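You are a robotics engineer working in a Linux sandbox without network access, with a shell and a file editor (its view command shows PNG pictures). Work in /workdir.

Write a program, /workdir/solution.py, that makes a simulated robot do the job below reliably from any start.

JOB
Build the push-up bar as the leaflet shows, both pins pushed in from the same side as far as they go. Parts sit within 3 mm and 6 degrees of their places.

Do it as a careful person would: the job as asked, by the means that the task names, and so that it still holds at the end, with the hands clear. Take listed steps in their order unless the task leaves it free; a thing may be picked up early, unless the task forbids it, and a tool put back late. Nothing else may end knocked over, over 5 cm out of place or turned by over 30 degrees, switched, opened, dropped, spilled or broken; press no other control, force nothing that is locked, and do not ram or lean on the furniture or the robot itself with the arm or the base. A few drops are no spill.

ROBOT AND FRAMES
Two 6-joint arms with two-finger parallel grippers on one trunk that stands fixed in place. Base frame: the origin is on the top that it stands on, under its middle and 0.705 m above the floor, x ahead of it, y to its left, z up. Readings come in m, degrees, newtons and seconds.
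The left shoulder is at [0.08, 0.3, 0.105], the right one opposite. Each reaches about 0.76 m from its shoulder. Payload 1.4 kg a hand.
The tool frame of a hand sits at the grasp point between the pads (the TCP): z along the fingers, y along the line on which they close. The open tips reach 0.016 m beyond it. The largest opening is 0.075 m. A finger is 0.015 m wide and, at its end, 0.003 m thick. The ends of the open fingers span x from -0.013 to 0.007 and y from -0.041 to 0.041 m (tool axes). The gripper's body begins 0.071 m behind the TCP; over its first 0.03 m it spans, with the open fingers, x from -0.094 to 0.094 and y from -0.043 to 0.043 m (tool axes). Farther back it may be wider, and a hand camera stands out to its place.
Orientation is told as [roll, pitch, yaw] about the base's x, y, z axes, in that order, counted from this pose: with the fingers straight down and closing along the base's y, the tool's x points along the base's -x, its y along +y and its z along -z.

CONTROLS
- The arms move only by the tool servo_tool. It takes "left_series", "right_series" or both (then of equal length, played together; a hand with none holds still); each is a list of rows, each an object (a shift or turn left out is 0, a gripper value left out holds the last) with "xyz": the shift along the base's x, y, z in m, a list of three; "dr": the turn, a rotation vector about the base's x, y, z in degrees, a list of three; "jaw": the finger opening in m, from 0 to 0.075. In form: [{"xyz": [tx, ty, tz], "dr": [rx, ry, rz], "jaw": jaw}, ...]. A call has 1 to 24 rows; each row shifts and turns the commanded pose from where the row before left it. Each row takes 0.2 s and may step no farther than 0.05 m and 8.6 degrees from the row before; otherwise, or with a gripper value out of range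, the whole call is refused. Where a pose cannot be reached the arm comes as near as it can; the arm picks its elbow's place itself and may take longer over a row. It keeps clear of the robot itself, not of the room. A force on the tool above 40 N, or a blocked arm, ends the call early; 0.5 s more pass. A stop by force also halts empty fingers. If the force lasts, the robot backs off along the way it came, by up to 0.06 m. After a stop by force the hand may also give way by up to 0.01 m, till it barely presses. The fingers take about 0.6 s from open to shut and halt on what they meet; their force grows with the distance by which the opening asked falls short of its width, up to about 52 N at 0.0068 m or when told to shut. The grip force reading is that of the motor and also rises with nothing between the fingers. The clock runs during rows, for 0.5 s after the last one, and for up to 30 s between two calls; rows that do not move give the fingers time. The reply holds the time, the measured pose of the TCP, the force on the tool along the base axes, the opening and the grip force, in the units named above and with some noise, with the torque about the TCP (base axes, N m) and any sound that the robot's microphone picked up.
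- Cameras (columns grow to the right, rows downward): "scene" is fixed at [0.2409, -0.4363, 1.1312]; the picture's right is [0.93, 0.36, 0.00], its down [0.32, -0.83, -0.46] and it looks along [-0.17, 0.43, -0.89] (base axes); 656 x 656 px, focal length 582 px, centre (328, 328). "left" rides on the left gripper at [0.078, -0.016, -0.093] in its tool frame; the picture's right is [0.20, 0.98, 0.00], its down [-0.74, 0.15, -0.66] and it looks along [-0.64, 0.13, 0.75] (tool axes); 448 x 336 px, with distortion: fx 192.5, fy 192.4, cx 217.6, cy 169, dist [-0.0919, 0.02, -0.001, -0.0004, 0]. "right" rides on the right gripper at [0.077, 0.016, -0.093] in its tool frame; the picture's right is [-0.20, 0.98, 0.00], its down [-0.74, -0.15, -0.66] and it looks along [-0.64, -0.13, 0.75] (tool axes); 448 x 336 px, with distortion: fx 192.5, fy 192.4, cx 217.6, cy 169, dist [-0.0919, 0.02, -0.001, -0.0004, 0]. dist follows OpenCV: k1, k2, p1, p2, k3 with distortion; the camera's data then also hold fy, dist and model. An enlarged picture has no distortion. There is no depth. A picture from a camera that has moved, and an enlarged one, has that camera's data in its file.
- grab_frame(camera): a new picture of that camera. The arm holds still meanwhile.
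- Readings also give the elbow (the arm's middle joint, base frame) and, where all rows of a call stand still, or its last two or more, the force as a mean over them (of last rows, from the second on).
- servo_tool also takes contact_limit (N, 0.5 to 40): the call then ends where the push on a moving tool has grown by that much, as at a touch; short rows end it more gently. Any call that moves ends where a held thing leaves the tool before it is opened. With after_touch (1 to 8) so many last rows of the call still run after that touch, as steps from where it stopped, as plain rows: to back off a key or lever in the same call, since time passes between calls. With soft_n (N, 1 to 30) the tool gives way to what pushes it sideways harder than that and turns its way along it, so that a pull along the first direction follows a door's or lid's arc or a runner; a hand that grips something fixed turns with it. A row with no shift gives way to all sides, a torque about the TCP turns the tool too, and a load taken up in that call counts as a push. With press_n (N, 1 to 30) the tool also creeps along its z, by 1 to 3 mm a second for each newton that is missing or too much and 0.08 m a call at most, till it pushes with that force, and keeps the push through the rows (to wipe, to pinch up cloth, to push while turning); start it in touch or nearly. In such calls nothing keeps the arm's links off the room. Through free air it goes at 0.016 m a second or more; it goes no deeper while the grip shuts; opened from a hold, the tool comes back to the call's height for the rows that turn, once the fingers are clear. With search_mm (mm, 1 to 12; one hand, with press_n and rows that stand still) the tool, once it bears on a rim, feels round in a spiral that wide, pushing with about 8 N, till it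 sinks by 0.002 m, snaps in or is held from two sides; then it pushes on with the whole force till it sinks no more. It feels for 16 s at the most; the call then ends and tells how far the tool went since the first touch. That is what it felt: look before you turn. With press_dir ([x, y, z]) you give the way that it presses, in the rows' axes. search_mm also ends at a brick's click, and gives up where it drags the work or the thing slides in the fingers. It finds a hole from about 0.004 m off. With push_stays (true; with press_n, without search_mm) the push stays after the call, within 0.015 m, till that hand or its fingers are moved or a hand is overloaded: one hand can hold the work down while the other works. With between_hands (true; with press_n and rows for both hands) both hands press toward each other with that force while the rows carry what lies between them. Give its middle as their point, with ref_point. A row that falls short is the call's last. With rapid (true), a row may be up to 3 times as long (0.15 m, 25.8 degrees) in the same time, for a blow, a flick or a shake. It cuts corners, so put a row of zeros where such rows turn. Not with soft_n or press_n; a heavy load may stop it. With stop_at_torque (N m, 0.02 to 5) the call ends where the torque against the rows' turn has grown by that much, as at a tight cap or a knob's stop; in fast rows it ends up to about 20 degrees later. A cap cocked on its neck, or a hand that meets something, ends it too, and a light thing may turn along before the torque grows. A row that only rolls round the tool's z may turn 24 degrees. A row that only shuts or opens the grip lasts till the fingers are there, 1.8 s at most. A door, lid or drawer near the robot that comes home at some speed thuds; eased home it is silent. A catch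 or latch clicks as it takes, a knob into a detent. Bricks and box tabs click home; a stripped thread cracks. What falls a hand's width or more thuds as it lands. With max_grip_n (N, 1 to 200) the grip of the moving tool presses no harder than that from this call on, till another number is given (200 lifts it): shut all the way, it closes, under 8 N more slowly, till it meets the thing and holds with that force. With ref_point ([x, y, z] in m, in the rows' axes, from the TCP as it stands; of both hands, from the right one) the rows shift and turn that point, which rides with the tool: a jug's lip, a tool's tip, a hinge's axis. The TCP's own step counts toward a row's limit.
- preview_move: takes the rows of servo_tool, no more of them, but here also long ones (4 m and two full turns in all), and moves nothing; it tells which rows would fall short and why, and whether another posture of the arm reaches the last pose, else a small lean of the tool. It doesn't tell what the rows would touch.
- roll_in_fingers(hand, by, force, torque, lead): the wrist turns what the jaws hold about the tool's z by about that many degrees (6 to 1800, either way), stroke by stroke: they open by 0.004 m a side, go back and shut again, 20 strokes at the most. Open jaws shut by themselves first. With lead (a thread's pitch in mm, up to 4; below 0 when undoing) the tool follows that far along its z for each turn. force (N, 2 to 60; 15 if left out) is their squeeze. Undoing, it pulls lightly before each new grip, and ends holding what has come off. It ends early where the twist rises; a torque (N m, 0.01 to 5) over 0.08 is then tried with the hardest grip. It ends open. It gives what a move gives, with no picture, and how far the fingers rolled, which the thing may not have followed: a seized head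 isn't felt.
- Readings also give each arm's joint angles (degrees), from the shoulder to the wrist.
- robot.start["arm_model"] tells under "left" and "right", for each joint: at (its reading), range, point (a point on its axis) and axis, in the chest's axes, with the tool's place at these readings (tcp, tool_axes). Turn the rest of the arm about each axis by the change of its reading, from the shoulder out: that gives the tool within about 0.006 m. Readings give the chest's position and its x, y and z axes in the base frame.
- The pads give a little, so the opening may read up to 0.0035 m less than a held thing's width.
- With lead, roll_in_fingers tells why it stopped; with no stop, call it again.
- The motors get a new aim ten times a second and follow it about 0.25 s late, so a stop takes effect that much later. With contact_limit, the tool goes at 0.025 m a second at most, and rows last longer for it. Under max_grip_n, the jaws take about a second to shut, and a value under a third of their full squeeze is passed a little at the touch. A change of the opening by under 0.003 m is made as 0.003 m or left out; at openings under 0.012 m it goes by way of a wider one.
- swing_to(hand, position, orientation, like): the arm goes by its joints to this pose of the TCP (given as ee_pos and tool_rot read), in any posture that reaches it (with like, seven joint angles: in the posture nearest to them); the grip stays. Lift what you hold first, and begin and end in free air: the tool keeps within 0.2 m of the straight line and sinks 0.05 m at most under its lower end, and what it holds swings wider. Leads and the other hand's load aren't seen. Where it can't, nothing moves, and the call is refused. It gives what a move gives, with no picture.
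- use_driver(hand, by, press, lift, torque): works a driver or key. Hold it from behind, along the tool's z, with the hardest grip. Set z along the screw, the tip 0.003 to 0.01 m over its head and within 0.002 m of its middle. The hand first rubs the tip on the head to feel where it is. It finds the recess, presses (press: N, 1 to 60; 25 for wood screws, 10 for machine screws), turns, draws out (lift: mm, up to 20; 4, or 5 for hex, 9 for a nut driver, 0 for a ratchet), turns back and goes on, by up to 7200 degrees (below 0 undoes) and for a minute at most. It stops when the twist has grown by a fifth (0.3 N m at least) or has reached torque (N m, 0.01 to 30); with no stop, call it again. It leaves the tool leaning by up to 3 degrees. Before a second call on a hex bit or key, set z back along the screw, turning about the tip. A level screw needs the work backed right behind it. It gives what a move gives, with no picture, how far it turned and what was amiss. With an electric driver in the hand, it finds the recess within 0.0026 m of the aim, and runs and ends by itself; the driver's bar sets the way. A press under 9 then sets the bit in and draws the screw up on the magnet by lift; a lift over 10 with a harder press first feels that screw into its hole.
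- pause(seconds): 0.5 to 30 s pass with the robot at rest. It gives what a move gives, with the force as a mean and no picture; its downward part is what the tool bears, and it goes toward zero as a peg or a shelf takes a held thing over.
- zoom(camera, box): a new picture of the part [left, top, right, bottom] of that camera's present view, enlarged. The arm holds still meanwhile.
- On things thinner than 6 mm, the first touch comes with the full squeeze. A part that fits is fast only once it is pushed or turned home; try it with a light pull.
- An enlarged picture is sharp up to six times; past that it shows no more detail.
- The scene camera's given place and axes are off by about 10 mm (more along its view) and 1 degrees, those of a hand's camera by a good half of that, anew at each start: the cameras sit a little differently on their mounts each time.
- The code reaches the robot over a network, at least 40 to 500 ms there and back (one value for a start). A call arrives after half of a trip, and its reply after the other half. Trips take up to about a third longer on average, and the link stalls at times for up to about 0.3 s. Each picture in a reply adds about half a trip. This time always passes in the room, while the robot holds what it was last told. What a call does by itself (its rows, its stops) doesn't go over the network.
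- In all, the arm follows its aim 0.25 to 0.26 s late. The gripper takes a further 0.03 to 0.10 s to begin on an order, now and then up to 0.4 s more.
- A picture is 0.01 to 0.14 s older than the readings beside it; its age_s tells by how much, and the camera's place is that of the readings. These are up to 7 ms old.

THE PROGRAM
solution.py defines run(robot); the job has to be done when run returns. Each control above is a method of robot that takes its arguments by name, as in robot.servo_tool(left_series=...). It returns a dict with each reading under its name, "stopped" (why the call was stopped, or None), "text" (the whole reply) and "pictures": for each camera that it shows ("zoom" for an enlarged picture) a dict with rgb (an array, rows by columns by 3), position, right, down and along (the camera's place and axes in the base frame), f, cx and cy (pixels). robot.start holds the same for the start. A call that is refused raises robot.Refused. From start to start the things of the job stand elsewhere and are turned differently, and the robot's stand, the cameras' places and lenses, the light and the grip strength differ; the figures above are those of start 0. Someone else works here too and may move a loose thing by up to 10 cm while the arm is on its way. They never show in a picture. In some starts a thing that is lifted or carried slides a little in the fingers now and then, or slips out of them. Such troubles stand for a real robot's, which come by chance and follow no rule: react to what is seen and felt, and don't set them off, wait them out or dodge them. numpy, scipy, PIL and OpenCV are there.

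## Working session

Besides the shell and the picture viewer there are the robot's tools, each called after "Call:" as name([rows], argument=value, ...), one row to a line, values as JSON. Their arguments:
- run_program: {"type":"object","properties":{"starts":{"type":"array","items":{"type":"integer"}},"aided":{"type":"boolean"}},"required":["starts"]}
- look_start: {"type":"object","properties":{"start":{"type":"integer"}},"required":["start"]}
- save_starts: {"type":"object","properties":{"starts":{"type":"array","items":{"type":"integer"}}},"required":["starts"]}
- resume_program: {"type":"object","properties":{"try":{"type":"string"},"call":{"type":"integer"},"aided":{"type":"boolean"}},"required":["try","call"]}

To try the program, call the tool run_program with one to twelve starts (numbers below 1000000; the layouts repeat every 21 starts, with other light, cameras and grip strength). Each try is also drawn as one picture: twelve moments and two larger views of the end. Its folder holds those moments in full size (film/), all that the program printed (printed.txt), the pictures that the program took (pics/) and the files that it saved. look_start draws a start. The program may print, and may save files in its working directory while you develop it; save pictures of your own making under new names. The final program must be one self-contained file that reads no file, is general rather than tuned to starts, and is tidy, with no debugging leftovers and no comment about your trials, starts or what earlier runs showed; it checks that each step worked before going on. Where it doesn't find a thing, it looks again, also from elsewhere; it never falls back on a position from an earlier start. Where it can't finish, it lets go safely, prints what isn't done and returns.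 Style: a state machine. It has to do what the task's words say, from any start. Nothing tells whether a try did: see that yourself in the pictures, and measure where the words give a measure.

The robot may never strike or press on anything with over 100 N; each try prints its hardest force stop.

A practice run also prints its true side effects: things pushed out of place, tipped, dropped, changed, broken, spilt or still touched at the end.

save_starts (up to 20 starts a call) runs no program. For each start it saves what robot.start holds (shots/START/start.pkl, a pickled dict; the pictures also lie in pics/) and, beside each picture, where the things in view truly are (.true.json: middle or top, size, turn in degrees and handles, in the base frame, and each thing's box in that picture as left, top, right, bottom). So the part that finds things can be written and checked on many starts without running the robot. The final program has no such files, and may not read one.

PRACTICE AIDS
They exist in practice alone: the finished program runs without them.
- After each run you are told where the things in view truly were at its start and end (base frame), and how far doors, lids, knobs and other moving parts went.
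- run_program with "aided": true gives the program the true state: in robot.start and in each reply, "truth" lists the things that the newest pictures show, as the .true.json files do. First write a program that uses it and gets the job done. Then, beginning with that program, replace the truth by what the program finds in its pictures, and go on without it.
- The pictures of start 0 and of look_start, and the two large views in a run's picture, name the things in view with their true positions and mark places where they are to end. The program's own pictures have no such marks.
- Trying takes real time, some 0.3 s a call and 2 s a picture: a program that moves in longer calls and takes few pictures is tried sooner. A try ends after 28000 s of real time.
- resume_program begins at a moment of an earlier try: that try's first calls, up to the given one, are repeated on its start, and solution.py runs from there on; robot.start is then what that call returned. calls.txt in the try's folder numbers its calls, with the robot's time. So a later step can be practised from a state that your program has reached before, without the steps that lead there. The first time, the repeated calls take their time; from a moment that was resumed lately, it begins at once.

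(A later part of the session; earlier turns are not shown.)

```bash
cd /workdir; cat src/job.py
```

```text
# ------------------------------------------------------------ state machine

class State(enum.Enum):
    WAKE = enum.auto()          # lift the hands and check how the cameras sit
    SURVEY = enum.auto()        # find everything, and note which seats are filled
    CHOOSE = enum.auto()        # take the leaflet's next step and plan a grasp
    FETCH = enum.auto()         # go to the part and grip it
    LIFT = enum.auto()          # lift it, and see that it comes along
    CARRY = enum.auto()         # bring it before its seat, or over a spot to lay it on
    ENTER = enum.auto()         # line it up and start it into the seat
    PUSH = enum.auto()          # push it home
    LAY = enum.auto()           # lay it down, to grip it anew
    RELEASE = enum.auto()       # let go
    PRESS = enum.auto()         # press a pin's head home with the fingertips
    CHECK = enum.auto()         # draw the hand back, and see that the part stays
    INSPECT = enum.auto()       # with the hands clear, check the whole work
    RECOVER = enum.auto()       # back out after a setback
    GIVE_UP = enum.auto()       # put down what is held and tell what is not done
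    DONE = enum.auto()


MOST_SETBACKS, MOST_DETOURS = 30, 16
WORK_AREA = corners(np.linspace(0.12, 0.55, 8), np.linspace(-0.22, 0.38, 10), (0.01, 0.1))
SEARCH_AREAS = corners((0.1, 0.28, 0.46), (-0.24, -0.06, 0.12, 0.3), [0.0])
PARKING = {"left": [[-bearing, -15, 90, 70, 90, 0] for bearing in (50, 70)],
           "right": [[-bearing, *rest, 90, 0] for bearing in (60, 45, 85)
                     for rest in ([0, 90, 70], [30, 65, 55])]}


def leaflet(world):
    """The seats, in the order in which the leaflet fills them."""
    upright, _, bar, pin, _ = (part.kind for part in world.parts)
    sockets = {name: Body("socket", socket_shape(), parent=Body("end", None, pose(x * EX), world.sole))
               for name, x in (("first", -SOCKET_X), ("second", SOCKET_X))}
    forks = Body("forks", parent=Body("middle", None, pose(HOLE_Z * EZ), world.sole))
    return [*(Seat(name + " upright", upright, socket, TENON, 0.01, marks=[socket])
              for name, socket in sockets.items()),
            Seat("grip bar", bar, forks, UPRIGHT_TOP - HOLE_Z + BAR_RADIUS, SOCKET_X, marks=[*sockets.values()]),
            *(Seat(name + " pin", pin, Body("hole", None, facing_y(-1, UPRIGHT_HALF, 0, HOLE_Z), socket),
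                   PIN_SHAFT, snug=0.001, marks=[socket, forks]) for name, socket in sockets.items())]


class Job:
    def __init__(self, robot):
        self.robot, self.world = robot, World(robot)
        self.arm, self.helper = self.world.arms["left"], self.world.arms["right"]
        self.seats = leaflet(self.world)
        self.pin_seats = self.seats[-2:]
        self.keep_out = []          # room that belongs to other things
        self.lookers = [self.arm]   # the arms whose cameras are on the work
        self.part = self.grasp = self.target = None
        self.play = IN_FINGERS      # how far the held part may be from where it is believed to be
        self.way_out = None         # a tool pose to which the arm can back out in a straight line
        self.lifted = None          # the joint angles at which the held part has come clear of its place
        self.retried = False        # whether its target has had a second try since it was chosen
        self.setbacks, self.detours = [], 0

    def run(self, state=State.WAKE):
        while state is not State.DONE:
            try:
                state = self.step(state)
            except (Setback, self.robot.Refused, ValueError) as trouble:
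                self.setbacks.append(trouble)
                weight = sum(getattr(setback, "weight", 1) for setback in self.setbacks)
                state = State.RECOVER if weight <= MOST_SETBACKS else State.GIVE_UP

    def step(self, state):
        return getattr(self, state.name.lower())()

    # ---- moving

    def holding(self):
        return self.part is not None and self.part.parent is self.arm.hold

    def mate(self, arm):
        return self.helper if arm is self.arm else self.arm

    def grips(self):
        """Whether the fingers stand as far apart as the part is wide."""
        return abs(self.arm.width - self.grasp.width) < min(0.007, 0.6 * self.grasp.width)

    def planner(self, arm, leave_out=None, mate=None):
        """A planner for an arm. The other arm's bodies may be given as they are going to stand."""
        things = [thing for thing in self.world.things() if thing is not leave_out and thing.parent is not arm.hold]
        feet = [self.arm.links[0], self.helper.links[0]]
        return Planner(arm, [self.world.stand, *feet, *things, *self.keep_out], mate or self.mate(arm).bodies)

    def travel(self, arm, goal):
        """Takes an arm through free air to a tool pose or to joint angles."""
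        q = goal if goal.ndim == 1 else arm.joints_for(goal)
        if joint_margin(q) < 1:
            raise Setback("the %s arm cannot reach there" % arm.hand)
        load = apply(inv(arm.tool.pose), self.part.cloud()) if self.holding() and arm is self.arm else ()
        arm.swing(self.planner(arm).route(q, arm.width, load))

    def parking(self, arm):
        """The outward posture in which an arm hides least of the work from the scene camera."""
        return min(np.array(PARKING[arm.hand], float),
                   key=lambda q: Solids(arm.ghost(q)).hide(self.world.eye, WORK_AREA).sum())

    def park(self, arm):
        """An arm that holds a part goes back over the place where that lay."""
        goal = self.lifted if arm is self.arm and self.holding() else self.parking(arm)
        if np.abs(goal - arm.q).max() > 5:
            self.travel(arm, goal)
        self.lookers = [self.arm]

    def clear_hands(self):
        """Parks both arms, in the other order if one stands in the other's way."""
        with contextlib.suppress(Setback):
            self.park(self.helper)
        self.park(self.arm)
        self.park(self.helper)

    def bring(self, distance, speed=0.06, aside=(0, 0)):
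        """Takes the held part in a straight line to that distance from its target."""
        self.arm.line(self.tool_at(self.target.back(distance, aside)), speed, free=distance > self.target.depth)

    def tool_at(self, where):
        """The tool pose that puts the held part at a pose."""
        return where @ inv(self.part.pose) @ self.arm.tool.pose

    def held_grasp(self):
        return replace(self.grasp, pose=inv(self.part.pose) @ self.arm.tool.pose, cost=0.0)

    def hover(self, target):
        """Takes the held part through free air to just before a target."""
        twin = self.planner(self.arm).put(target, self.held_grasp())[1]
        if twin is None:
            raise Setback("the place for the %s is out of reach" % self.part.name)
        self.part.local = self.part.local @ inv(twin)
        goal, self.way_out = self.tool_at(target.back(target.depth + HOVER)), None
        self.travel(self.arm, goal)
        self.target, self.way_out = target, goal

    def open_hand(self):
        """Opens the fingers a little wider than the part, ready to draw back along them."""
        self.arm.grip(self.grasp.opening)
        self.way_out = self.arm.tool.pose @ pose(-stand_off(self.part.kind, self.grasp) * EZ)

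    def let_go(self):
        self.arm.relax()
        self.open_hand()
        self.part.place(self.part.pose)

    def fingertips_behind(self, distance):
        """The tool pose at which the shut fingertips are that far from the head of a pin that is home."""
        frame, axes = self.target.body.pose, self.arm.tool.pose[:3, :3]
        tool = pose(frame[:3, 3] - 0.013 * axes[:, 2], axes)
        tips = apply(inv(frame) @ tool, np.linspace(*finger_sections(1)[:2], 17).reshape(-1, 3))
        foremost = tips[np.hypot(*tips[:, :2].T) < PIN_RADIUS - 0.001, 2].min()
        return shifted(tool, (PIN_HEAD + distance - foremost) * frame[:3, 2])

    def back_out(self):
        goal, self.way_out = self.way_out, None
        if goal is not None:
            self.arm.line(goal, free=False, overrun=4)

    # ---- looking

    def expect(self, points, loose):
        """Looks at the work; whatever is loose has to be about where it is believed to be."""
        missing = self.world.look(self.lookers, points, loose)
        if any(body in loose or body is self.arm.tool for body in missing):
            raise Setback("not seen as expected: " + ", ".join(body.name for body in missing))

    def expect_part(self, seated=False):
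        part = self.part
        loose = {part: VAGUE if part.vague else self.world.play(part)} | (self.marks() if seated else {})
        part.misleads += part.vague
        self.expect(np.vstack([part.cloud(), around(part.pose[:3, 3], 0.04)]), loose)
        part.vague, part.misleads = False, 0

    def straighten(self, seat):
        """Takes a seat to be as it is when nothing strains it."""
        for mark in seat.marks:
            mark.local = np.eye(4)

    def marks(self):
        """The target's marks, set straight, with the leeway that they and the sole have."""
        self.straighten(self.target)
        return {mark: WOBBLY for mark in self.target.marks} | {self.world.sole: FLAT for _ in self.target.marks}

    def expect_grip(self):
        if not self.grips():
            raise Setback("the %s is not between the fingers" % self.part.name)

    def sight(self):
        """Looks at the held part and at its target. Returns how the part stands to that."""
        part, target = self.part, self.target
        self.expect_grip()
        mouth = apply(target.back(target.depth), np.vstack(part.shape.hulls))
        ends = apply(target.body.pose, corners((-target.span, target.span), [0], [0]))
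        points = np.vstack([part.cloud(), mouth, *(around(end, 0.03) for end in ends)])
        self.expect(points, {self.arm.hold: self.play} | self.marks())
        if self.play is SLID:
            self.play = IN_FINGERS
        return target.offset(part)

    def take_bearings(self, arm, point, cost, tries=3):
        """Tries viewpoints for a point until the arm's camera has shown how its hand truly stands."""
        for view in itertools.islice(self.planner(arm).viewpoints(point, cost), tries):
            try:
                self.travel(arm, view)
            except Setback:
                arm.failures.append(forward(arm.hand, view))
                arm.rebase()
                continue
            if not self.world.look([arm], around(point, 0.12), {}) and arm.drift.q is not None:
                return True
        return False

    def side_view(self, seat, bodies):
        """The point before a seat's mouth, and what it costs a camera to see that from the side."""
        frame, solids = seat.body.pose, Solids(bodies)
        points = apply(frame, np.outer(np.linspace(0.002, 0.05, 5), EZ))

        def cost(camera, _):
            sight = camera.pose[:3, 3] - frame[:3, 3]
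            return (3 * abs(unit(sight) @ frame[:3, 2] - 0.5) + 4 * abs(unit(sight)[2] - 0.3)
                    + 4 * np.linalg.norm(sight) + 5 * solids.hide(camera, points).mean())

        return points[2], cost

    def watch(self):
        """Sets the helper's camera where it sees the mouth of the target from the side."""
        helper = self.helper
        bodies = [body for body in self.world.blockers() if body not in (*helper.bodies, self.part)]
        if self.take_bearings(helper, *self.side_view(self.target, bodies)):
            self.lookers = [self.arm, helper]
        else:
            self.park(helper)
        return helper in self.lookers

    def stages(self):
        """Yields places in free air beside the sole where the helper could see the held pin from the side."""
        arm, seat, sole, grasp = self.arm, self.target, self.world.sole.pose, self.held_grasp()
        start = seat.back(seat.depth)
        for shift, swing, tilt in itertools.product((0.21, 0.13, 0.3, -0.13), (0, 25, -25), (0, 15, -15)):
            where = pose(start[:3, 3] + shift * sole[:3, 0] + 0.02 * EZ, turn(EZ, swing) @ start[:3, :3])
            stage = Seat("stage", seat.kind, Body("stage", None, where @ spin(EX, tilt)))
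            twin = self.planner(arm).put(stage, grasp)[1]
            if twin is not None:
                ghost = arm.ghost(arm.joints_for(stage.back(HOVER) @ twin @ grasp.pose, 1))
                views = self.planner(self.helper, self.part, ghost).viewpoints(*self.side_view(stage, ghost))
                if next(views, None) is not None:
                    yield stage

    def show_pin(self):
        """A pin's tilt in the fingers shows only from the side. Where the helper has no such view
        of the pin's seat, it is shown the pin elsewhere."""
        for stage in itertools.islice(self.stages(), 3):
            self.hover(stage)
            if self.watch():
                self.sight()
                self.play = STEADY
                break
        self.park(self.helper)

    def scene_searches(self, thing, leads, overview):
        """Pictures in which to seek a thing, each with the centre and radius of its area and its arm."""
        world, last = self.world, thing.pose[:3, 3] * [1, 1, 0]
        for centre in leads:
            yield world.zoom(around(centre, 0.13) * [1, 1, 0.3]), centre, 0.07, None
        if thing in world.parts:
            yield world.zoom(around(last, 0.16) * [1, 1, 0.3]), last, 0.14, None
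        else:
            yield overview, WORK_AREA.mean(0), 0.42, None

    def hand_searches(self, thing, leads, overview):
        """The like from the hands' cameras, also of what is hidden from the scene camera."""
        world, last = self.world, thing.pose[:3, 3] * [1, 1, 0]
        machine = Solids(world.blockers())
        hidden = [centre for centre in SEARCH_AREAS
                  if not overview.shows(around(centre, 0.04) * [1, 1, 0] + 0.03 * EZ, machine).all()]
        for centre in [*leads[:1], last, *sorted(hidden, key=lambda centre: np.linalg.norm(centre - last))][:6]:
            arm = world.arms["left" if centre[1] > 0 else "right"]
            self.park(self.mate(arm))
            self.take_bearings(arm, centre, lambda camera, _: gap(camera.pose, pose(centre + 0.35 * EZ))[0], 2)
            yield world.zoom(around(centre, 0.3) * [1, 1, 0], arm), centre, 0.15, arm

    def seek(self, thing, overview):
        """Finds a thing that is not where it was. Returns a close picture of it.
        The scene camera is asked first, unless it has just been wrong about the thing."""
        world = self.world
        hints = [seat.back(0) for seat in self.seats if seat.kind is thing.kind]
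        hints += [world.tray.pose @ holder for holder in thing.kind.holders]
        hints += [thing.pose] if thing in world.known else []
        world.known.discard(thing)
        leads = fresh_places(overview, world.at_first, thing, world.covers(thing)) if thing in world.parts else []
        searches = [each(thing, leads, overview) for each in (self.scene_searches, self.hand_searches)]
< truncated lines 294-311 >
... for thing in moved]
        if moved:
            world.level([overview, *closer], {} if self.keep_out else {world.eye: spread((6, 6, 10), 0.6)})
        if not self.keep_out:
            self.map_table()
        loose = [part for part in world.parts if part.parent is not self.arm.hold]
        for part in [part for part in loose if part.misleads]:
            world.known.discard(part)
        doubtful = [part for part in loose if not world.confirm(part)]
        for part in sorted(doubtful, key=lambda part: part in world.known):
            if not world.confirm(part):
                self.seek(part, overview)
        world.at_first = world.at_first or overview
        for seat in self.seats:
            seat.part = next((part for part in loose if part.kind is seat.kind and seat.is_filled_by(part)), None)
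            if seat.part:
                seat.take(seat.part)

    def map_table(self):
        """Turns the sole's x toward the tray, and leaves the room beyond the tray and
        behind the pole to other things."""
        sole, tray = self.world.sole, self.world.tray
        if sole.pose[:3, 0] @ (tray.pose - sole.pose)[:3, 3] < 0:
            sole.local = sole.local @ spin(EZ, 180)
        beyond = Shape().solid(corners((0.17, 0.6), (0.0, 0.6), (0, 0.22)))
        beyond.solid(corners((0.03, 0.6), (0.2, 0.6), (0, 0.2)))
        behind = Shape().solid(corners((-0.6, -0.05), (-0.25, 0.2), (0, 0.3)))
        self.keep_out = [Body("other things", beyond, tray.pose), Body("leaflet", behind)]

    # ---- planning

    def planners(self, part):
        """A planner for each arm with the other one parked; first the arm that holds the part or is nearer."""
        arms = [self.arm, self.helper]
        if not self.holding():
            arms.sort(key=lambda arm: np.linalg.norm(arm_foot(arm.hand) - part.pose[:3, 3]))
        return [self.planner(arm, part, other.ghost(self.parking(other))) for arm, other in (arms, arms[::-1])]

    def places(self, kind, room):
        """Free places to lay a part on, the tray first, each as a list of spots at various turns.
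        They lie between things that stand on the table, so there is table under them."""
        world = self.world
        standing = [world.sole.cloud(), world.tray.cloud(), np.array([arm_foot(hand) for hand in SIDE])]
        table = ConvexHull(np.vstack(standing)[:, :2]).equations
        grid = corners(np.arange(0.12, 0.6, 0.06), np.arange(-0.3, 0.4, 0.06), [0.0])
        grid = grid[(grid[:, :2] @ table[:, :2].T + table[:, 2]).max(1) < -0.02]
        grid = sorted(grid, key=lambda point: np.linalg.norm(point - world.sole.pose[:3, 3]))
        hull = np.vstack(kind.shape.hulls)
        cloud = np.vstack([hull, (hull + hull.mean(0)) / 2])
        for point in [*apply(world.tray.pose, [(-0.03, -0.04, 0), (0.04, -0.04, 0)]), *grid]:
            body, spots = Body("spot", None, pose([*point[:2], world.ground(point[None])[0]])), []
            for resting, yaw in itertools.product(kind.restings[:kind.layings], range(0, 360, 30)):
                lying = spin(EZ, yaw) @ resting
                lying = shifted(lying, -apply(lying, hull).mean(0) * [1, 1, 0])
                points = apply(body.pose @ lying, cloud)
                if room.distance(points + 0.002 * EZ).min() > 0 and np.ptp(world.ground(points)) == 0:
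                    spots.append(Seat("spot", kind, body, lying=lying))
            yield spots

    def plan(self, part, seat):
        """How to bring a part to a seat: straight, or by laying it down once or twice to grip it anew.
        With no seat given, how to lay it down."""
        planners, takes, gives, plans = self.planners(part), [], [], []
        may_detour = self.detours < MOST_DETOURS or not seat
        for planner in planners:
            if not self.holding():
                takes += planner.takes(part)
            elif planner.arm is self.arm:
                takes += [Plan(1.0, planner, self.held_grasp(), np.eye(4))]
            plans = best_first([*plans, seat and plan_to(seat, takes)])
            if may_detour and not (plans and plans[0].rating > FAIR):
                gives = seat and gives + planner.gives(seat)
                plans = best_first([*plans, plan_detour(self.places(part.kind, planner.room), takes, gives)])
            if plans and plans[0].rating > FAIR - DETOUR:
                break
        if may_detour and takes and gives and not plans:
            places = list(self.places(part.kind, planners[0].room))
            plans = best_first([plan_detour(places, takes, onward(places, planners, gives))])
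        if not plans:
            raise Setback("no way to bring the %s to its place" % part.name, 11)
        return plans[0]

    def choose_side(self, pin):
        """Both pins go in from one side, the one where the hands have more room."""
        def face(side):
            for seat in self.pin_seats:
                seat.body.local = facing_y(side, UPRIGHT_HALF, 0, HOLE_Z)

        def ease(side):
            face(side)
            return min(max((plan.rating for planner in self.planners(pin) for plan in planner.gives(seat)),
                           default=-9.0) for seat in self.pin_seats)

        face(-1 if ease(-1) > 0.1 else max((-1, 1), key=ease))

    # ---- states

    def wake(self):
        for arm in (self.arm, self.helper):
            arm.swing([arm.q + [0, -4, -6, -2, 0, 0], arm.q + [0, -14, -8, -4, 0, 0]])
            pictures = [self.world.zoom(arm.fingertips(), arm)]
            self.park(arm)
            pictures.append(self.world.zoom(arm.fingertips(), arm))
            self.world.aim_hand_camera(arm, pictures)
        self.world.aim_scene_camera()
        return State.SURVEY

    def survey(self):
        self.take_stock()
        return State.CHOOSE

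    def choose(self):
        seat = next((seat for seat in self.seats if seat.part is None), None)
        if seat is None:
            return State.INSPECT
        if not self.holding():
            spare = [part for part in self.world.parts
                     if part.kind is seat.kind and all(part is not other.part for other in self.seats)]
            self.part = min(spare, key=lambda part: gap(part.pose, seat.back(0))[0])
        if seat is self.pin_seats[0] and not self.pin_seats[1].part and not seat.is_entered_by(self.part):
            self.choose_side(self.part)
        plan = self.plan(self.part, seat if self.part.kind is seat.kind else None)
        if plan.planner.arm is not self.arm:
            self.arm, self.helper = self.helper, self.arm
            self.park(self.helper)
        self.part.local = self.part.local @ plan.twin
        self.grasp, self.target, self.retried = plan.grasp, plan.target, False
        return State.CARRY if self.holding() else State.FETCH

    def fetch(self):
        """The plan is made anew when a look has told much that it did not reckon with."""
        arm, part, grasp = self.arm, self.part, self.grasp
        if abs(arm.width - grasp.opening) > 0.003:
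            arm.grip(grasp.opening)
        if arm.drift.q is None:
            joints = inverse(arm.hand, part.pose @ grasp.pose)
            if not self.take_bearings(arm, part.pose[:3, 3], lambda _, q: np.linalg.norm(q - joints) / 100):
                raise Setback("the %s hand's camera shows nothing that is known" % arm.hand)
            return State.CHOOSE
        start, planned, vague = stand_off(part.kind, grasp), part.pose, part.vague
        self.travel(arm, part.pose @ grasp.pose @ pose(-start * EZ))
        self.way_out = arm.tool.pose
        for back in (start - 0.012, 0.015, 0.0):
            self.expect_part()
            if vague and np.greater(gap(planned, part.pose), (0.008, 8)).any():
                self.back_out()
                return State.CHOOSE
            arm.line(part.pose @ grasp.pose @ pose(-back * EZ))
        arm.grip(0.0)
        self.expect_grip()
        entered = self.target.is_entered_by(part)
        arm.hold.local, part.parent, part.local = np.eye(4), arm.hold, inv(grasp.pose)
        self.play, self.lifted = IN_FINGERS, None
        if not entered:
            return State.LIFT
        part.place(nearest_twin(part.kind, part.pose, self.target.back(0)), arm.hold)
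        self.way_out = self.tool_at(self.target.back(self.target.depth + HOVER))
        self.lifted = arm.joints_for(self.way_out)
        return State.PUSH

    def lift(self):
        """A part that lags behind the fingers is set back, for it would drag its holder along."""
        arm, part, lay = self.arm, self.part, self.part.cloud()
        self.way_out = shifted(arm.tool.pose, LIFT * EZ)
        self.back_out()
        self.expect_grip()
        sag = np.r_[0.012 * arm.hold.pose[2, :3], np.zeros(3)]
        self.expect(np.vstack([lay, part.cloud()]), {arm.hold: IN_FINGERS + np.outer(sag, sag)})
        rise = (part.cloud() - lay)[:, 2].min()
        if rise < LIFT - 0.012:
            arm.line(shifted(arm.tool.pose, -max(rise, 0.0) * EZ), free=False)
            raise Setback("the %s has slid in the fingers" % part.name)
        self.lifted = arm.joints_for(shifted(arm.tool.pose, 0.02 * EZ))
        return State.CARRY

    def carry(self):
        target = self.target
        self.hover(target)
        watched = (target in self.pin_seats or self.retried) and self.watch()
        if target in self.pin_seats and not watched:
            self.show_pin()
            self.hover(target)
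        self.sight()
        return State.ENTER if target in self.seats else State.LAY

    def enter(self):
        """A joint that sticks makes the part veer as it goes in. The next try aims a little against that."""
        seat, aim, misses = self.target, np.zeros(2), 0
        for attempt in range(9):
            self.bring(seat.depth + 0.005, 0.04, aim)
            self.sight()
            if np.hypot(*(seat.misses(self.part)[:, :2] - aim).T).max() < 0.0012 + 0.0001 * attempt:
                self.bring(seat.depth - 0.008, 0.04, 1.5 * aim)
                short, aside, _ = self.sight()
                if seat.is_entered_by(self.part) and (aside < 0.002 or short < seat.depth - 0.007):
                    return State.PUSH
                aim = np.clip(0.5 * aim - 0.4 * seat.misses(self.part)[:, :2].mean(0), -0.001, 0.001)
                misses += 1
            self.bring(seat.depth + 0.023, aside=aim)
            if misses == 3:
                break
        raise Setback("the %s does not go in" % seat.name)

    def push(self):
        """In short stages, and at the end a little past home, so that the part truly bears.
        A part that sticks near home is let go, to settle, be pressed or be gripped anew."""
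        seat, past = self.target, 0.002
        short, enough = seat.offset(self.part)[0], 0.005 if seat in self.pin_seats else seat.snug
        while past < 0.007 and seat.is_entered_by(self.part):
            aim = short - 0.014 if short > 0.018 else -past
            self.straighten(seat)
            self.bring(aim, 0.04)
            before, short = short, self.sight()[0]
            if aim < 0 and short < enough:
                return State.RELEASE
            if aim < 0 or before - short < 0.004:
                past += 0.0015
        if seat.is_entered_by(self.part) and short < seat.depth / 3:
            return State.RELEASE
        raise Setback("the %s does not go home" % seat.name)

    def lay(self):
        self.bring(0.008)
        self.sight()
        self.bring(-0.001, 0.03)
        self.detours += 1
        return State.RELEASE

    def release(self):
        self.let_go()
        return State.PRESS if self.target in self.pin_seats else State.CHECK

    def press(self):
        """A pin springs back a little as it is let go. Pressed and eased off slowly, it stays."""
        arm, pin, seat = self.arm, self.part, self.target
        pin.place(pin.pose, seat.body)
        arm.line(self.fingertips_behind(seat.offset(pin)[0] + 0.014), free=False)
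        arm.grip(0.0)
        self.way_out = arm.tool.pose
        self.expect_part(seated=True)
        for past in (0.003, 0.005):
            for distance in (-past, 0.012):
                arm.line(self.fingertips_behind(distance), 0.02, free=False)
            seat.take(pin)
            self.expect_part(seated=True)
            if seat.offset(pin)[0] < seat.snug:
                break
        self.open_hand()
        return State.CHECK

    def check(self):
        part, target = self.part, self.target
        self.back_out()
        target.take(part)
        self.expect_part(seated=True)
        if target in self.seats:
            if not target.is_filled_by(part):
                raise Setback("the %s is not home" % target.name)
            target.part = part
            target.take(part)
        self.park(self.helper)
        return State.CHOOSE

    def inspect(self):
        self.take_stock()
        if any(seat.part is None for seat in self.seats):
            raise Setback("a part has come loose")
        print("The push-up bar is built, with both pins pushed home from the same side.")
        return State.DONE

    def recover(self):
        """A part that is still held gets a second try before everything is looked over again."""
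        arm, self.play = self.arm, SLID
        for each in (self.arm, self.helper):
            each.drift.unsettle()
            each.rebase()
        if self.holding() and (self.lifted is None or not self.grips()):
            self.part.place(self.part.pose)
            self.world.known.discard(self.part)
            if self.lifted is None:
                self.open_hand()
        if arm.shut and not self.holding():
            arm.grip(self.grasp.opening)
        self.back_out()
        if self.holding() and not self.retried:
            self.retried = True
            return State.CARRY
        if self.grasp:
            arm.failures.append(self.tool_at(self.target.back(0)) if self.holding()
                                else self.part.pose @ self.grasp.pose)
        return State.SURVEY

    def give_up(self):
        for step in (self.recover, self.set_down, self.clear_hands):
            with contextlib.suppress(Setback, self.robot.Refused, ValueError):
                step()
        undone = ", ".join(seat.name for seat in self.seats if seat.part is None)
        print("Not done: %s (%s)." % (undone or "the last check", self.setbacks[-1]))
        return State.DONE

    def set_down(self):
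        """Lays a held part on a free spot or, failing that, on whatever lies under it."""
        if self.holding():
            with contextlib.suppress(Setback):
                self.hover(self.plan(self.part, None).target)
            cloud = self.part.cloud()
            drop = (cloud[:, 2] - self.world.ground(cloud)).min()
            self.arm.line(shifted(self.arm.tool.pose, -drop * EZ), free=False)
            self.let_go()
            self.back_out()


def run(robot):
    Job(robot).run()
```

```bash
cd /workdir; cat src/plan.py; cat src/arm.py
```

```text
# ----------------------------------------------------------------- planning

LIFT = 0.038            # how far a part is lifted out of its holder
HOVER = 0.026           # how far a part stands off from the mouth of its seat
FAIR = 0.1              # the rating from which no better plan is sought
DETOUR = 0.25           # what laying a part down counts against a plan


def hand_probes():
    """Balls that cover a shut hand: place, radius, the room wanted round them, and their finger."""
    rows = []
    for side in (-1, 1):
        sections = finger_sections(side)
        for a, b in zip(sections, sections[1:]):
            for share, across in itertools.product((0, 0.34, 0.67), (0, 0.5)):
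                ring = a + share * (b - a)
                for point in ring + across * (np.roll(ring, 1, 0) - ring):
                    rows.append([*point, 0, np.interp(point[2], [-0.05, 0, 0.01], [0.008, 0.003, 0.0015]), side])
    balls = [(corners(np.linspace(-0.082, 0, 5), np.linspace(-0.033, 0.033, 4), [-0.073]), 0.014),
             (corners([-0.044], [0], np.linspace(-0.11, -0.17, 3)), 0.032),
             (corners(np.linspace(0, 0.06, 4), [0], [-0.12]), 0.012),
             (corners([0.086], [-0.016, 0.016], [-0.104]), 0.02)]
    return np.array(rows + [[*point, radius, 0.012, 0] for points, radius in balls for point in points])


HAND_PROBES = hand_probes()
FOREARM_PROBES = corners(np.linspace(0, FOREARM, 7), [0], [FOREARM_RISE])
WRIST_PROBES = np.array([[0, 0, -0.035], [0.06, 0, -WRIST_LINK]])


def stand_off(kind, grasp):
    """How far the hand stands back from a grasp, for its fingertips to be well clear of the part."""
    points = apply(inv(grasp.pose), kind.shape.edges[:, :3])
    return max(0.055, 0.034 - points[np.abs(points[:, 0]) < 0.025, 2].min(initial=0))


@dataclass(eq=False)
class Seat:
    """Where a part is to go. It travels down the body's z, the last stretch of that in the fit."""
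    name: str
    kind: Kind
    body: Body
    depth: float = 0.0                              # the length of the fit
    span: float = 0.0                               # half the part's extent along x, where it enters
    snug: float = 0.0025                            # the gap that may be left
    marks: list = field(default_factory=list)       # the places of parts on which the seat depends
    lying: np.ndarray = field(default_factory=lambda: np.eye(4))     # the part's pose in the body
    part: Thing = None

    def back(self, distance, aside=(0, 0)):
        """The part's pose that far short of home."""
        return self.body.pose @ pose([*aside, distance]) @ self.lying

    def misses(self, part):
        """Where the corners of a part's leading end are, seen from their places in the body."""
        where = inv(self.body.pose) @ nearest_twin(self.kind, part.pose, self.back(0)) @ inv(self.lying)
        ends = corners((-self.span, self.span), [0], [-self.depth])
        return apply(where, ends) - ends

    def offset(self, part):
        """How far a part is short of home, its leading end to the side, and how it is turned."""
        home, misses = self.back(0), self.misses(part)
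        where = nearest_twin(self.kind, part.pose, home)
        turned = gap(home, where)[1]
        if not self.span:
            turned = math.degrees(math.acos(min(1.0, home[:3, 2] @ where[:3, 2])))
        return misses[:, 2].max(), np.hypot(*misses[:, :2].T).max(), turned

    def is_entered_by(self, part):
        short, aside, turned = self.offset(part)
        return -0.004 < short < self.depth - 0.004 and aside < 0.008 and turned < 8

    def is_filled_by(self, part):
        short, aside, turned = self.offset(part)
        return -0.003 < short < self.snug + 0.001 and aside < 0.004 and turned < 5

    def take(self, part):
        part.parent, part.local, part.lies = self.body, self.lying, not self.depth


class Planner:
    """Rates poses of one arm among some bodies and beside its mate: 1 is ample, below 0 impossible."""

    def __init__(self, arm, bodies, mate):
        self.arm, self.room, self.mate = arm, Solids(bodies), Solids(mate)

    def rate_joints(self, q, tool, width, load=(), wanted=1.0):
        foot, upper, fore, wrist, _ = links(self.arm.hand, q)
        probes = HAND_PROBES
        hand = apply(tool, probes[:, :3] + np.outer(probes[:, 5], EY) * width / 2)
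        points = np.vstack([hand, apply(fore, FOREARM_PROBES), apply(wrist, WRIST_PROBES),
                            apply(tool, np.reshape(load, (-1, 3)))])
        radii = np.r_[probes[:, 3], np.full(9, 0.04), np.zeros(len(load))]
        needs = np.r_[probes[:, 4], np.full(9, 0.012), np.full(len(load), 0.004)].clip(0.004 * (wanted - 1))
        clear = np.minimum(self.room.distance(points), points[:, 2]) - radii
        own = apply(inv(upper), hand)
        own[:, 2] -= own[:, 2].clip(-SHOULDER_UP, UPPER_ARM)
        own_clear = min((np.linalg.norm(own, axis=1) - probes[:, 3]).min() - 0.05,
                        (self.mate.distance(points) - radii).min() - 0.012)
        return min(1.0, (clear / needs).min(), own_clear / max(0.02, wanted / 400), (joint_margin(q) - 2) / 8)

    def rate(self, tools, width, floor=0.0):
        """The worst rating of some poses; gives up once it is no better than the floor."""
        worst = 1.0
        for tool in tools:
            if tool[2, 2] > 0.3 or joint_margin(inverse(self.arm.hand, tool)) < -4:
                return -1.0
            q = self.arm.joints_for(tool, 1)
            worst = min(worst, -1.0 if q is None else self.rate_joints(q, tool, width))
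            if worst <= floor:
                break
        return worst

    def failures_near(self, tool):
        gaps = (gap(tool, failure) for failure in self.arm.failures)
        return sum(math.exp(-(distance / 0.04) ** 2 - (angle / 25) ** 2) for distance, angle in gaps)

    def dislike(self, tool):
        """What counts against a tool pose: one finger under the other, and repeated failures near it."""
        return 0.25 * abs(tool[2, 1]) + min(1.0, 0.5 * max(0.0, self.failures_near(tool) - 1))

    def best_twin(self, kind, grasp, places):
        """The rating of a grasp at all these places of a part, and the twin that serves best."""
        best, back = (-1.0, None), pose(-stand_off(kind, grasp) * EZ)
        for twin in kind.twins:
            tools = [place @ twin @ grasp.pose for place in places]
            dislike = self.dislike(tools[0])
            if 1 - dislike > best[0]:
                floor = max(best[0] + dislike, 0)
                rating = self.rate([*tools, tools[0] @ back], grasp.opening, floor)
                if rating > floor:
                    rating = min(rating, self.rate(tools[:1], grasp.width) + 0.5)
                if rating > 0.15 and rating - dislike > best[0]:
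                    best = (rating - dislike, twin)
        return best

    def pick(self, kind, where, grasp):
        return self.best_twin(kind, grasp, [where, shifted(where, LIFT * EZ)])

    def put(self, seat, grasp):
        return self.best_twin(seat.kind, grasp, [seat.back(0), seat.back(seat.depth + HOVER)])

    def takes(self, part):
        grasps = part.kind.grasps + ([] if part.parent else part.kind.makeshifts)
        return [Plan(rating - grasp.cost, self, grasp, twin) for grasp in grasps
                for rating, twin in [self.pick(part.kind, part.pose, grasp)] if twin is not None]

    def gives(self, seat):
        return [Plan(rating - grasp.cost, self, grasp, twin) for grasp in seat.kind.grasps
                for rating, twin in [self.put(seat, grasp)] if twin is not None]

    def route(self, goal, width, load=()):
        """Joint angles that lead to the goal, arching over whatever is in the way."""
        start, shares, best = self.arm.q, np.linspace(0, 1, 17)[1:], (-9.0, None)
        for lift, lead in itertools.product((0, 8, 16, 26, 38), (0.0, 0.12)):
            eased = np.clip((shares - lead) / (1 - 2 * lead), 0, 1)
            arch = np.minimum(1, np.minimum(shares, 1 - shares) / 0.25)
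            path = start + np.outer(eased, goal - start) + np.outer(arch, [0, -lift, -0.2 * lift, 0, 0, 0])
            path = np.clip(path, JOINT_LOW + 2, JOINT_HIGH - 2)
            rating = min(self.rate_joints(q, nudged(forward(self.arm.hand, q), self.arm.drift.error(q)),
                                          width, load, 1 + 5 * height)
                         + max(0, (10 - joint_margin(q)) / 8)
                         for q, height in zip(path[:-1], arch))
            best = max(best, (rating - lift / 200, path), key=lambda item: item[0])
            if rating > 0.95:
                break
        if best[0] < min(0, self.rate_joints(start, self.arm.tool.pose, width, load)) - 0.2:
            raise Setback("no clear way for the %s arm" % self.arm.hand)
        return best[1]

    def viewpoints(self, point, cost):
        """Yields joint angles at which the hand's camera has a point in view and the arm has
        ample room, in the order of the cost, which is asked of the camera and the joint angles.
        Those that cost 3 or more are of no use."""
        arm, chance, views = self.arm, np.random.default_rng(0), []
        across, down, depth = chance.uniform([-0.7, -0.6, 0.17], [0.7, 0.4, 0.42], (30000, 3)).T
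        seen = apply(arm.camera.pose, np.c_[across * depth, down * depth, depth])
        hand, margins = Solids([arm.tool, *arm.fingers]), 0.12 * np.vstack([np.eye(3), -np.eye(3)])
        hidden = np.any([hand.hide(arm.camera, seen + np.outer(depth, shift)) for shift in margins], axis=0)
        seen = apply(inv(arm.tool.pose), seen[~hidden])
        turns = chance.uniform([0, 0, 0], [360, 85, 360], (len(seen), 3))
        for frame, offset in zip(Rotation.from_euler("zyz", turns, degrees=True).as_matrix() @ TOOL_DOWN, seen):
            tool = pose(point - frame @ offset, frame)
            q = inverse(arm.hand, tool)
            if joint_margin(q) > 10:
                views.append((cost(Body("camera", local=tool @ arm.camera.local), q), q, tool))
        for price, q, tool in sorted(views, key=lambda view: view[0]):
            if price < 3 and self.rate_joints(q, tool, arm.width, (), 10) > 0.95 and self.failures_near(tool) < 0.05:
                yield q


@dataclass
class Plan:
    rating: float
    planner: Planner
    grasp: Grasp
    twin: np.ndarray        # of the part, as it is picked
    target: Seat = None


def best_first(plans):
    return sorted(filter(None, plans), key=lambda plan: -plan.rating)


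def best_of(plans, rate, most=None):
    """The best of some plans once a further pose is rated too (None if none passes)."""
    best = None
    for plan in best_first(plans)[:most]:
        if best and plan.rating <= best.rating:
            break
        rating, twin = rate(plan.planner, plan.grasp)
        if twin is not None:
            best = best_first([best, replace(plan, rating=min(plan.rating, rating - plan.grasp.cost))])[0]
    return best


def plan_to(target, takes, most=None):
    """The best of the ways to take a part that also bring it to the target."""
    plan = best_of(takes, lambda planner, grasp: planner.put(target, grasp), most)
    return plan and replace(plan, target=target)


def regrip(spot, gives):
    """The best of the given ways to hold a part that can also take it from a spot."""
    most = 300 // len(spot.kind.twins) + 8
    return best_of(gives, lambda planner, grasp: planner.pick(spot.kind, spot.back(0), grasp), most)


def plan_detour(places, takes, gives=None):
    """The best way to lay a part down, and so that it can be gripped anew in one of the given ways.
    Each place is a list of spots; later places are tried only while no good way is known."""
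    plans = []
    for spots in places if takes and gives != [] else []:
        for spot in spots:
            again = gives and regrip(spot, gives)
            plan = plan_to(spot, takes, 300 // len(spot.kind.twins) + 16) if again or not gives else None
            if plan:
                plans.append(replace(plan, rating=min(plan.rating, (again or plan).rating) - DETOUR))
        if any(plan.rating > FAIR - DETOUR for plan in plans):
            break
    return next(iter(best_first(plans)), None)


def onward(places, planners, gives):
    """The ways to hold a part that can lay it down where it can be gripped anew in one of the given ways."""
    spots = (spot for spots in places for spot in spots if regrip(spot, gives))
    ways = [plan for spot in itertools.islice(spots, 0, 80, 5) for planner in planners for plan in planner.gives(spot)]
    return list({(plan.planner, id(plan.grasp)): plan for plan in best_first(ways)[::-1]}.values())

# -------------------------------------------------------------------- arms

class Drift:
    """Learns how the true tool pose departs from the read one. A Kalman filter holds offsets of
    the joints, of the foot and of the tool, and a rest that fades as the posture changes."""

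    def __init__(self, hand):
        self.hand, self.q, self.mean = hand, None, np.zeros(24)
        self.rest = spread(2.0, 0.45)
        sizes = [np.radians([1.3, 1.6, 1.6, 2.6, 2.6, 2.6]) ** 2, np.diag(spread(4, 0.6)),
                 np.diag(spread(3.5, 0.6)), np.diag(self.rest)]
        self.covariance = self.at_first = np.diag(np.concatenate(sizes))

    def basis(self, q):
        foot, upper, fore, wrist, tool = links(self.hand, q)
        pivot = apply(tool, -WRIST_TO_TCP)
        axes = [EZ, upper[:3, 1], fore[:3, 1], wrist[:3, 1], wrist[:3, 0], tool[:3, 2], EX, EY, EZ]
        points = [link[:3, 3] for link in (foot, upper, fore, wrist)] + [pivot] * 2 + [foot[:3, 3]] * 3
        back = tool[:3, :3].T
        turns = np.vstack([back @ np.cross(axes, tool[:3, 3] - points).T, back @ np.transpose(axes)])
        return np.hstack([turns, np.vstack([back, np.zeros((3, 3))]), np.eye(6), np.eye(6)]
                         )[:, [*range(6), 9, 10, 11, 6, 7, 8, *range(12, 24)]]

    def state_at(self, q):
        keep = np.ones(24)
        if self.q is not None:
            keep[18:] = math.exp(-np.sum((q - self.q) ** 2) / 45 ** 2)
        covariance = self.covariance * np.outer(keep, keep)
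        covariance[18:, 18:] += (1 - keep[-1] ** 2) * self.rest + spread(0.6, 0.15)
        return self.mean * keep, covariance

    def error(self, q):
        return self.basis(q) @ self.state_at(q)[0]

    def doubt(self, q):
        basis = self.basis(q)
        return basis @ self.state_at(q)[1] @ basis.T

    def unsettle(self):
        """Trusts what has been learnt less."""
        self.covariance = 0.8 * self.covariance + 0.2 * self.at_first

    def learn(self, q, error, doubt):
        """Takes in the error and its covariance as a fit has left them."""
        (mean, covariance), basis = self.state_at(q), self.basis(q)
        before = basis @ covariance @ basis.T
        gain = covariance @ basis.T @ np.linalg.inv(before)
        self.q, self.mean = q, mean + gain @ (error - basis @ mean)
        self.covariance = covariance - gain @ (before - doubt) @ gain.T


class Arm:
    """One arm with its hand and camera. Its joints stick until the command leads them by a
    friction band, so every move adds that lead, joint by joint, in the direction of travel."""

    def __init__(self, robot, hand):
        self.robot, self.hand, self.drift = robot, hand, Drift(hand)
        self.lens = robot.start["pictures"][hand]
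        self.command = read_tool(robot.start, hand)
        self.mount = inv(self.command) @ camera_pose(self.lens)
        self.tool = Body("tool", palm_shape())
        box = Shape(margin=0.005).solid(corners((-0.014, 0.014), (-0.014, 0.014), (-0.028, 0)))
        self.camera = Body(hand, box, self.mount, self.tool)
        self.hold = Body("hold", parent=self.tool)
        self.fingers = [Body("finger", finger_shape(side), parent=self.tool) for side in (-1, 1)]
        self.links = [Body("link", shape) for shape in link_shapes()]
        self.bodies = [self.tool, self.camera, *self.fingers, *self.links]
        self.lead = np.array([[-0.45, -1.6, -1.2, -1.0, -0.95, -0.8], [0.45, 1.3, 0.6, 1.0, 0.95, 0.8]])
        self.shut = self.jolted = False
        self.failures = []      # tool poses at which a step has come to nothing
        self.note(robot.start)

    def note(self, reply):
        self.reply, self.width = reply, reply[self.hand + "_grip_width"]
        for side, finger in zip((-1, 1), self.fingers):
            finger.local = pose([0, side * self.width / 2, 0])
        self.stands_at(read_tool(reply, self.hand))

    def stands_at(self, read):
        self.read, self.q = read, inverse(self.hand, read)
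        self.tool.local = nudged(read, self.drift.error(self.q))
        for body, where in zip(self.links, links(self.hand, self.q)):
            body.local = where

    def ghost(self, q):
        """The arm's bodies as they would stand at other joint angles."""
        return [Body("link", body.shape, where) for body, where in zip([*self.links, self.tool], links(self.hand, q))]

    def fingertips(self):
        return np.vstack([finger.cloud()[:24] for finger in self.fingers])

    def learn(self, doubt):
        """Keeps what a fit has found out about the tool's true pose."""
        self.drift.learn(self.q, twist_to(self.read, self.tool.local), doubt)

    def joints_for(self, goal, rounds=3):
        """The joint readings at which the tool truly is at the goal, or None."""
        q = inverse(self.hand, goal)
        for _ in range(rounds):
            if q is not None:
                q = inverse(self.hand, goal @ inv(nudged(np.eye(4), self.drift.error(q))))
        return q

    def lag(self):
        commanded = inverse(self.hand, self.command)
        return np.zeros(6) if commanded is None else commanded - self.q

    def play(self, commands, jaw=None):
        """Sends commanded poses, one row each."""
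        for first in range(0, len(commands), 24):
            poses = [self.command, *commands[first:first + 24]]
            rows = [{"xyz": (b[:3, 3] - a[:3, 3]).tolist(),
                     "dr": np.degrees(rotvec(b[:3, :3] @ a[:3, :3].T)).tolist()}
                    for a, b in zip(poses, poses[1:])]
            if jaw is not None:
                rows[0]["jaw"] = float(jaw)
            self.note(self.robot.servo_tool(**{self.hand + "_series": rows}))
            self.command = poses[-1]
            if self.reply["stopped"] or "out of reach" in self.reply["text"]:
                self.command, self.jolted = self.read.copy(), True
                raise Setback("the %s arm was stopped: %s" % (self.hand, self.reply["stopped"] or "out of reach"))

    def rebase(self):
        """After a stop the commanded pose is known only roughly; this sets it anew, if there is room."""
        goal, reply = self.read, self.reply
        with contextlib.suppress(self.robot.Refused):
            if self.jolted:
                self.note(self.robot.swing_to(hand=self.hand, position=list(reply[self.hand + "_ee_pos"]),
                                              orientation=list(reply[self.hand + "_tool_rot"])))
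                self.command, self.jolted = goal, False

    def send(self, joints):
        """Commands the given joint angles one after the other, then lets the arm come to rest."""
        commands, last = [], self.command
        for q in joints:
            goal = forward(self.hand, np.clip(q, JOINT_LOW + 0.3, JOINT_HIGH - 0.3))
            distance, angle = gap(last, goal)
            count = max(1, math.ceil(max(distance / 0.048, angle / 8.3)))
            commands += [between(last, goal, (k + 1) / count) for k in range(count)]
            last = goal
        self.play(commands + [last] * 2)

    def follow(self, path, free=True):
        """Takes the joints through the given angles. Free moves teach the friction bands."""
        start, at, lag = self.q, self.q, self.lag()
        moving = np.abs(np.array(path) - start).max(0) > [0.08, 0.1, 0.1, 0.15, 0.15, 0.25]
        way, run, joints = np.zeros(6), np.zeros(6), []
        for q in path:
            new = np.where(moving & (np.abs(q - at) > 1e-3), np.sign(q - at), way)
            way, run = new, np.where(new == way, run, 0) + np.abs(q - at)
            held = np.clip(lag, *(self.lead.mean(0) + 0.6 * (self.lead - self.lead.mean(0))))
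            wanted = np.where(way == 0, held, np.where(way > 0, self.lead[1], self.lead[0]))
            if not joints and np.abs(wanted - lag).max() > 0.6:
                joints.append(at + lag + 0.85 * (wanted - lag))
            lag, at = wanted, np.where(way != 0, q, at)
            joints.append(at + lag)
        self.send(joints)
        for i, lag in enumerate(self.lag()):
            if free and way[i]:
                side, gain = int(way[i] > 0), 0.7 if run[i] > 1.2 else 0.3
                surprise = gain * np.clip(lag - self.lead[side, i], -1, 1)
                self.lead[side, i] += surprise
                self.lead[1 - side, i] += 0.6 * surprise

    def swing(self, path):
        """Follows a path of joint angles at travelling speed, easing in and out."""
        path = np.array([self.q, *path])
        steps = np.diff(path, axis=0)
        marks = np.r_[0, np.cumsum(np.abs(steps / [4.5, 4.5, 5, 7, 7, 12]).max(1) + 1e-6)]
        count = max(2, math.ceil(marks[-1]))
        shares = np.r_[0.3, np.arange(1, count), count - 0.45, count - 0.15, count] / count
        self.follow(np.array([np.interp(shares * marks[-1], marks, q) for q in path.T]).T, not self.jolted)
        self.rebase()

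    def line(self, goal, speed=0.06, free=True, overrun=-0.5):
        """Straight move of the tool to a true pose, which may lie so many degrees beyond a joint's stop."""
        start = self.tool.pose
        distance, angle = gap(start, goal)
        count = max(1, math.ceil(max(distance / (0.2 * speed), angle / (60 * speed))))
        shares = [(k + 1) / count for k in range(count)]
        if distance > 0.008:
            shares.insert(-1, 1 - 0.3 / count)
        path = [self.joints_for(between(start, goal, share)) for share in shares]
        if any(q is None for q in path) or joint_margin(path[-1]) < -overrun:
            raise Setback("the %s arm cannot reach there" % self.hand)
        self.follow(path, free)

    def relax(self):
        """Takes the strain off the joints, so that the hand stays put when it lets go."""
        self.send([self.q + self.lead.mean(0)])

    def grip(self, opening):
        self.play([self.command], min(opening, 0.075))
        self.shut = opening == 0
```

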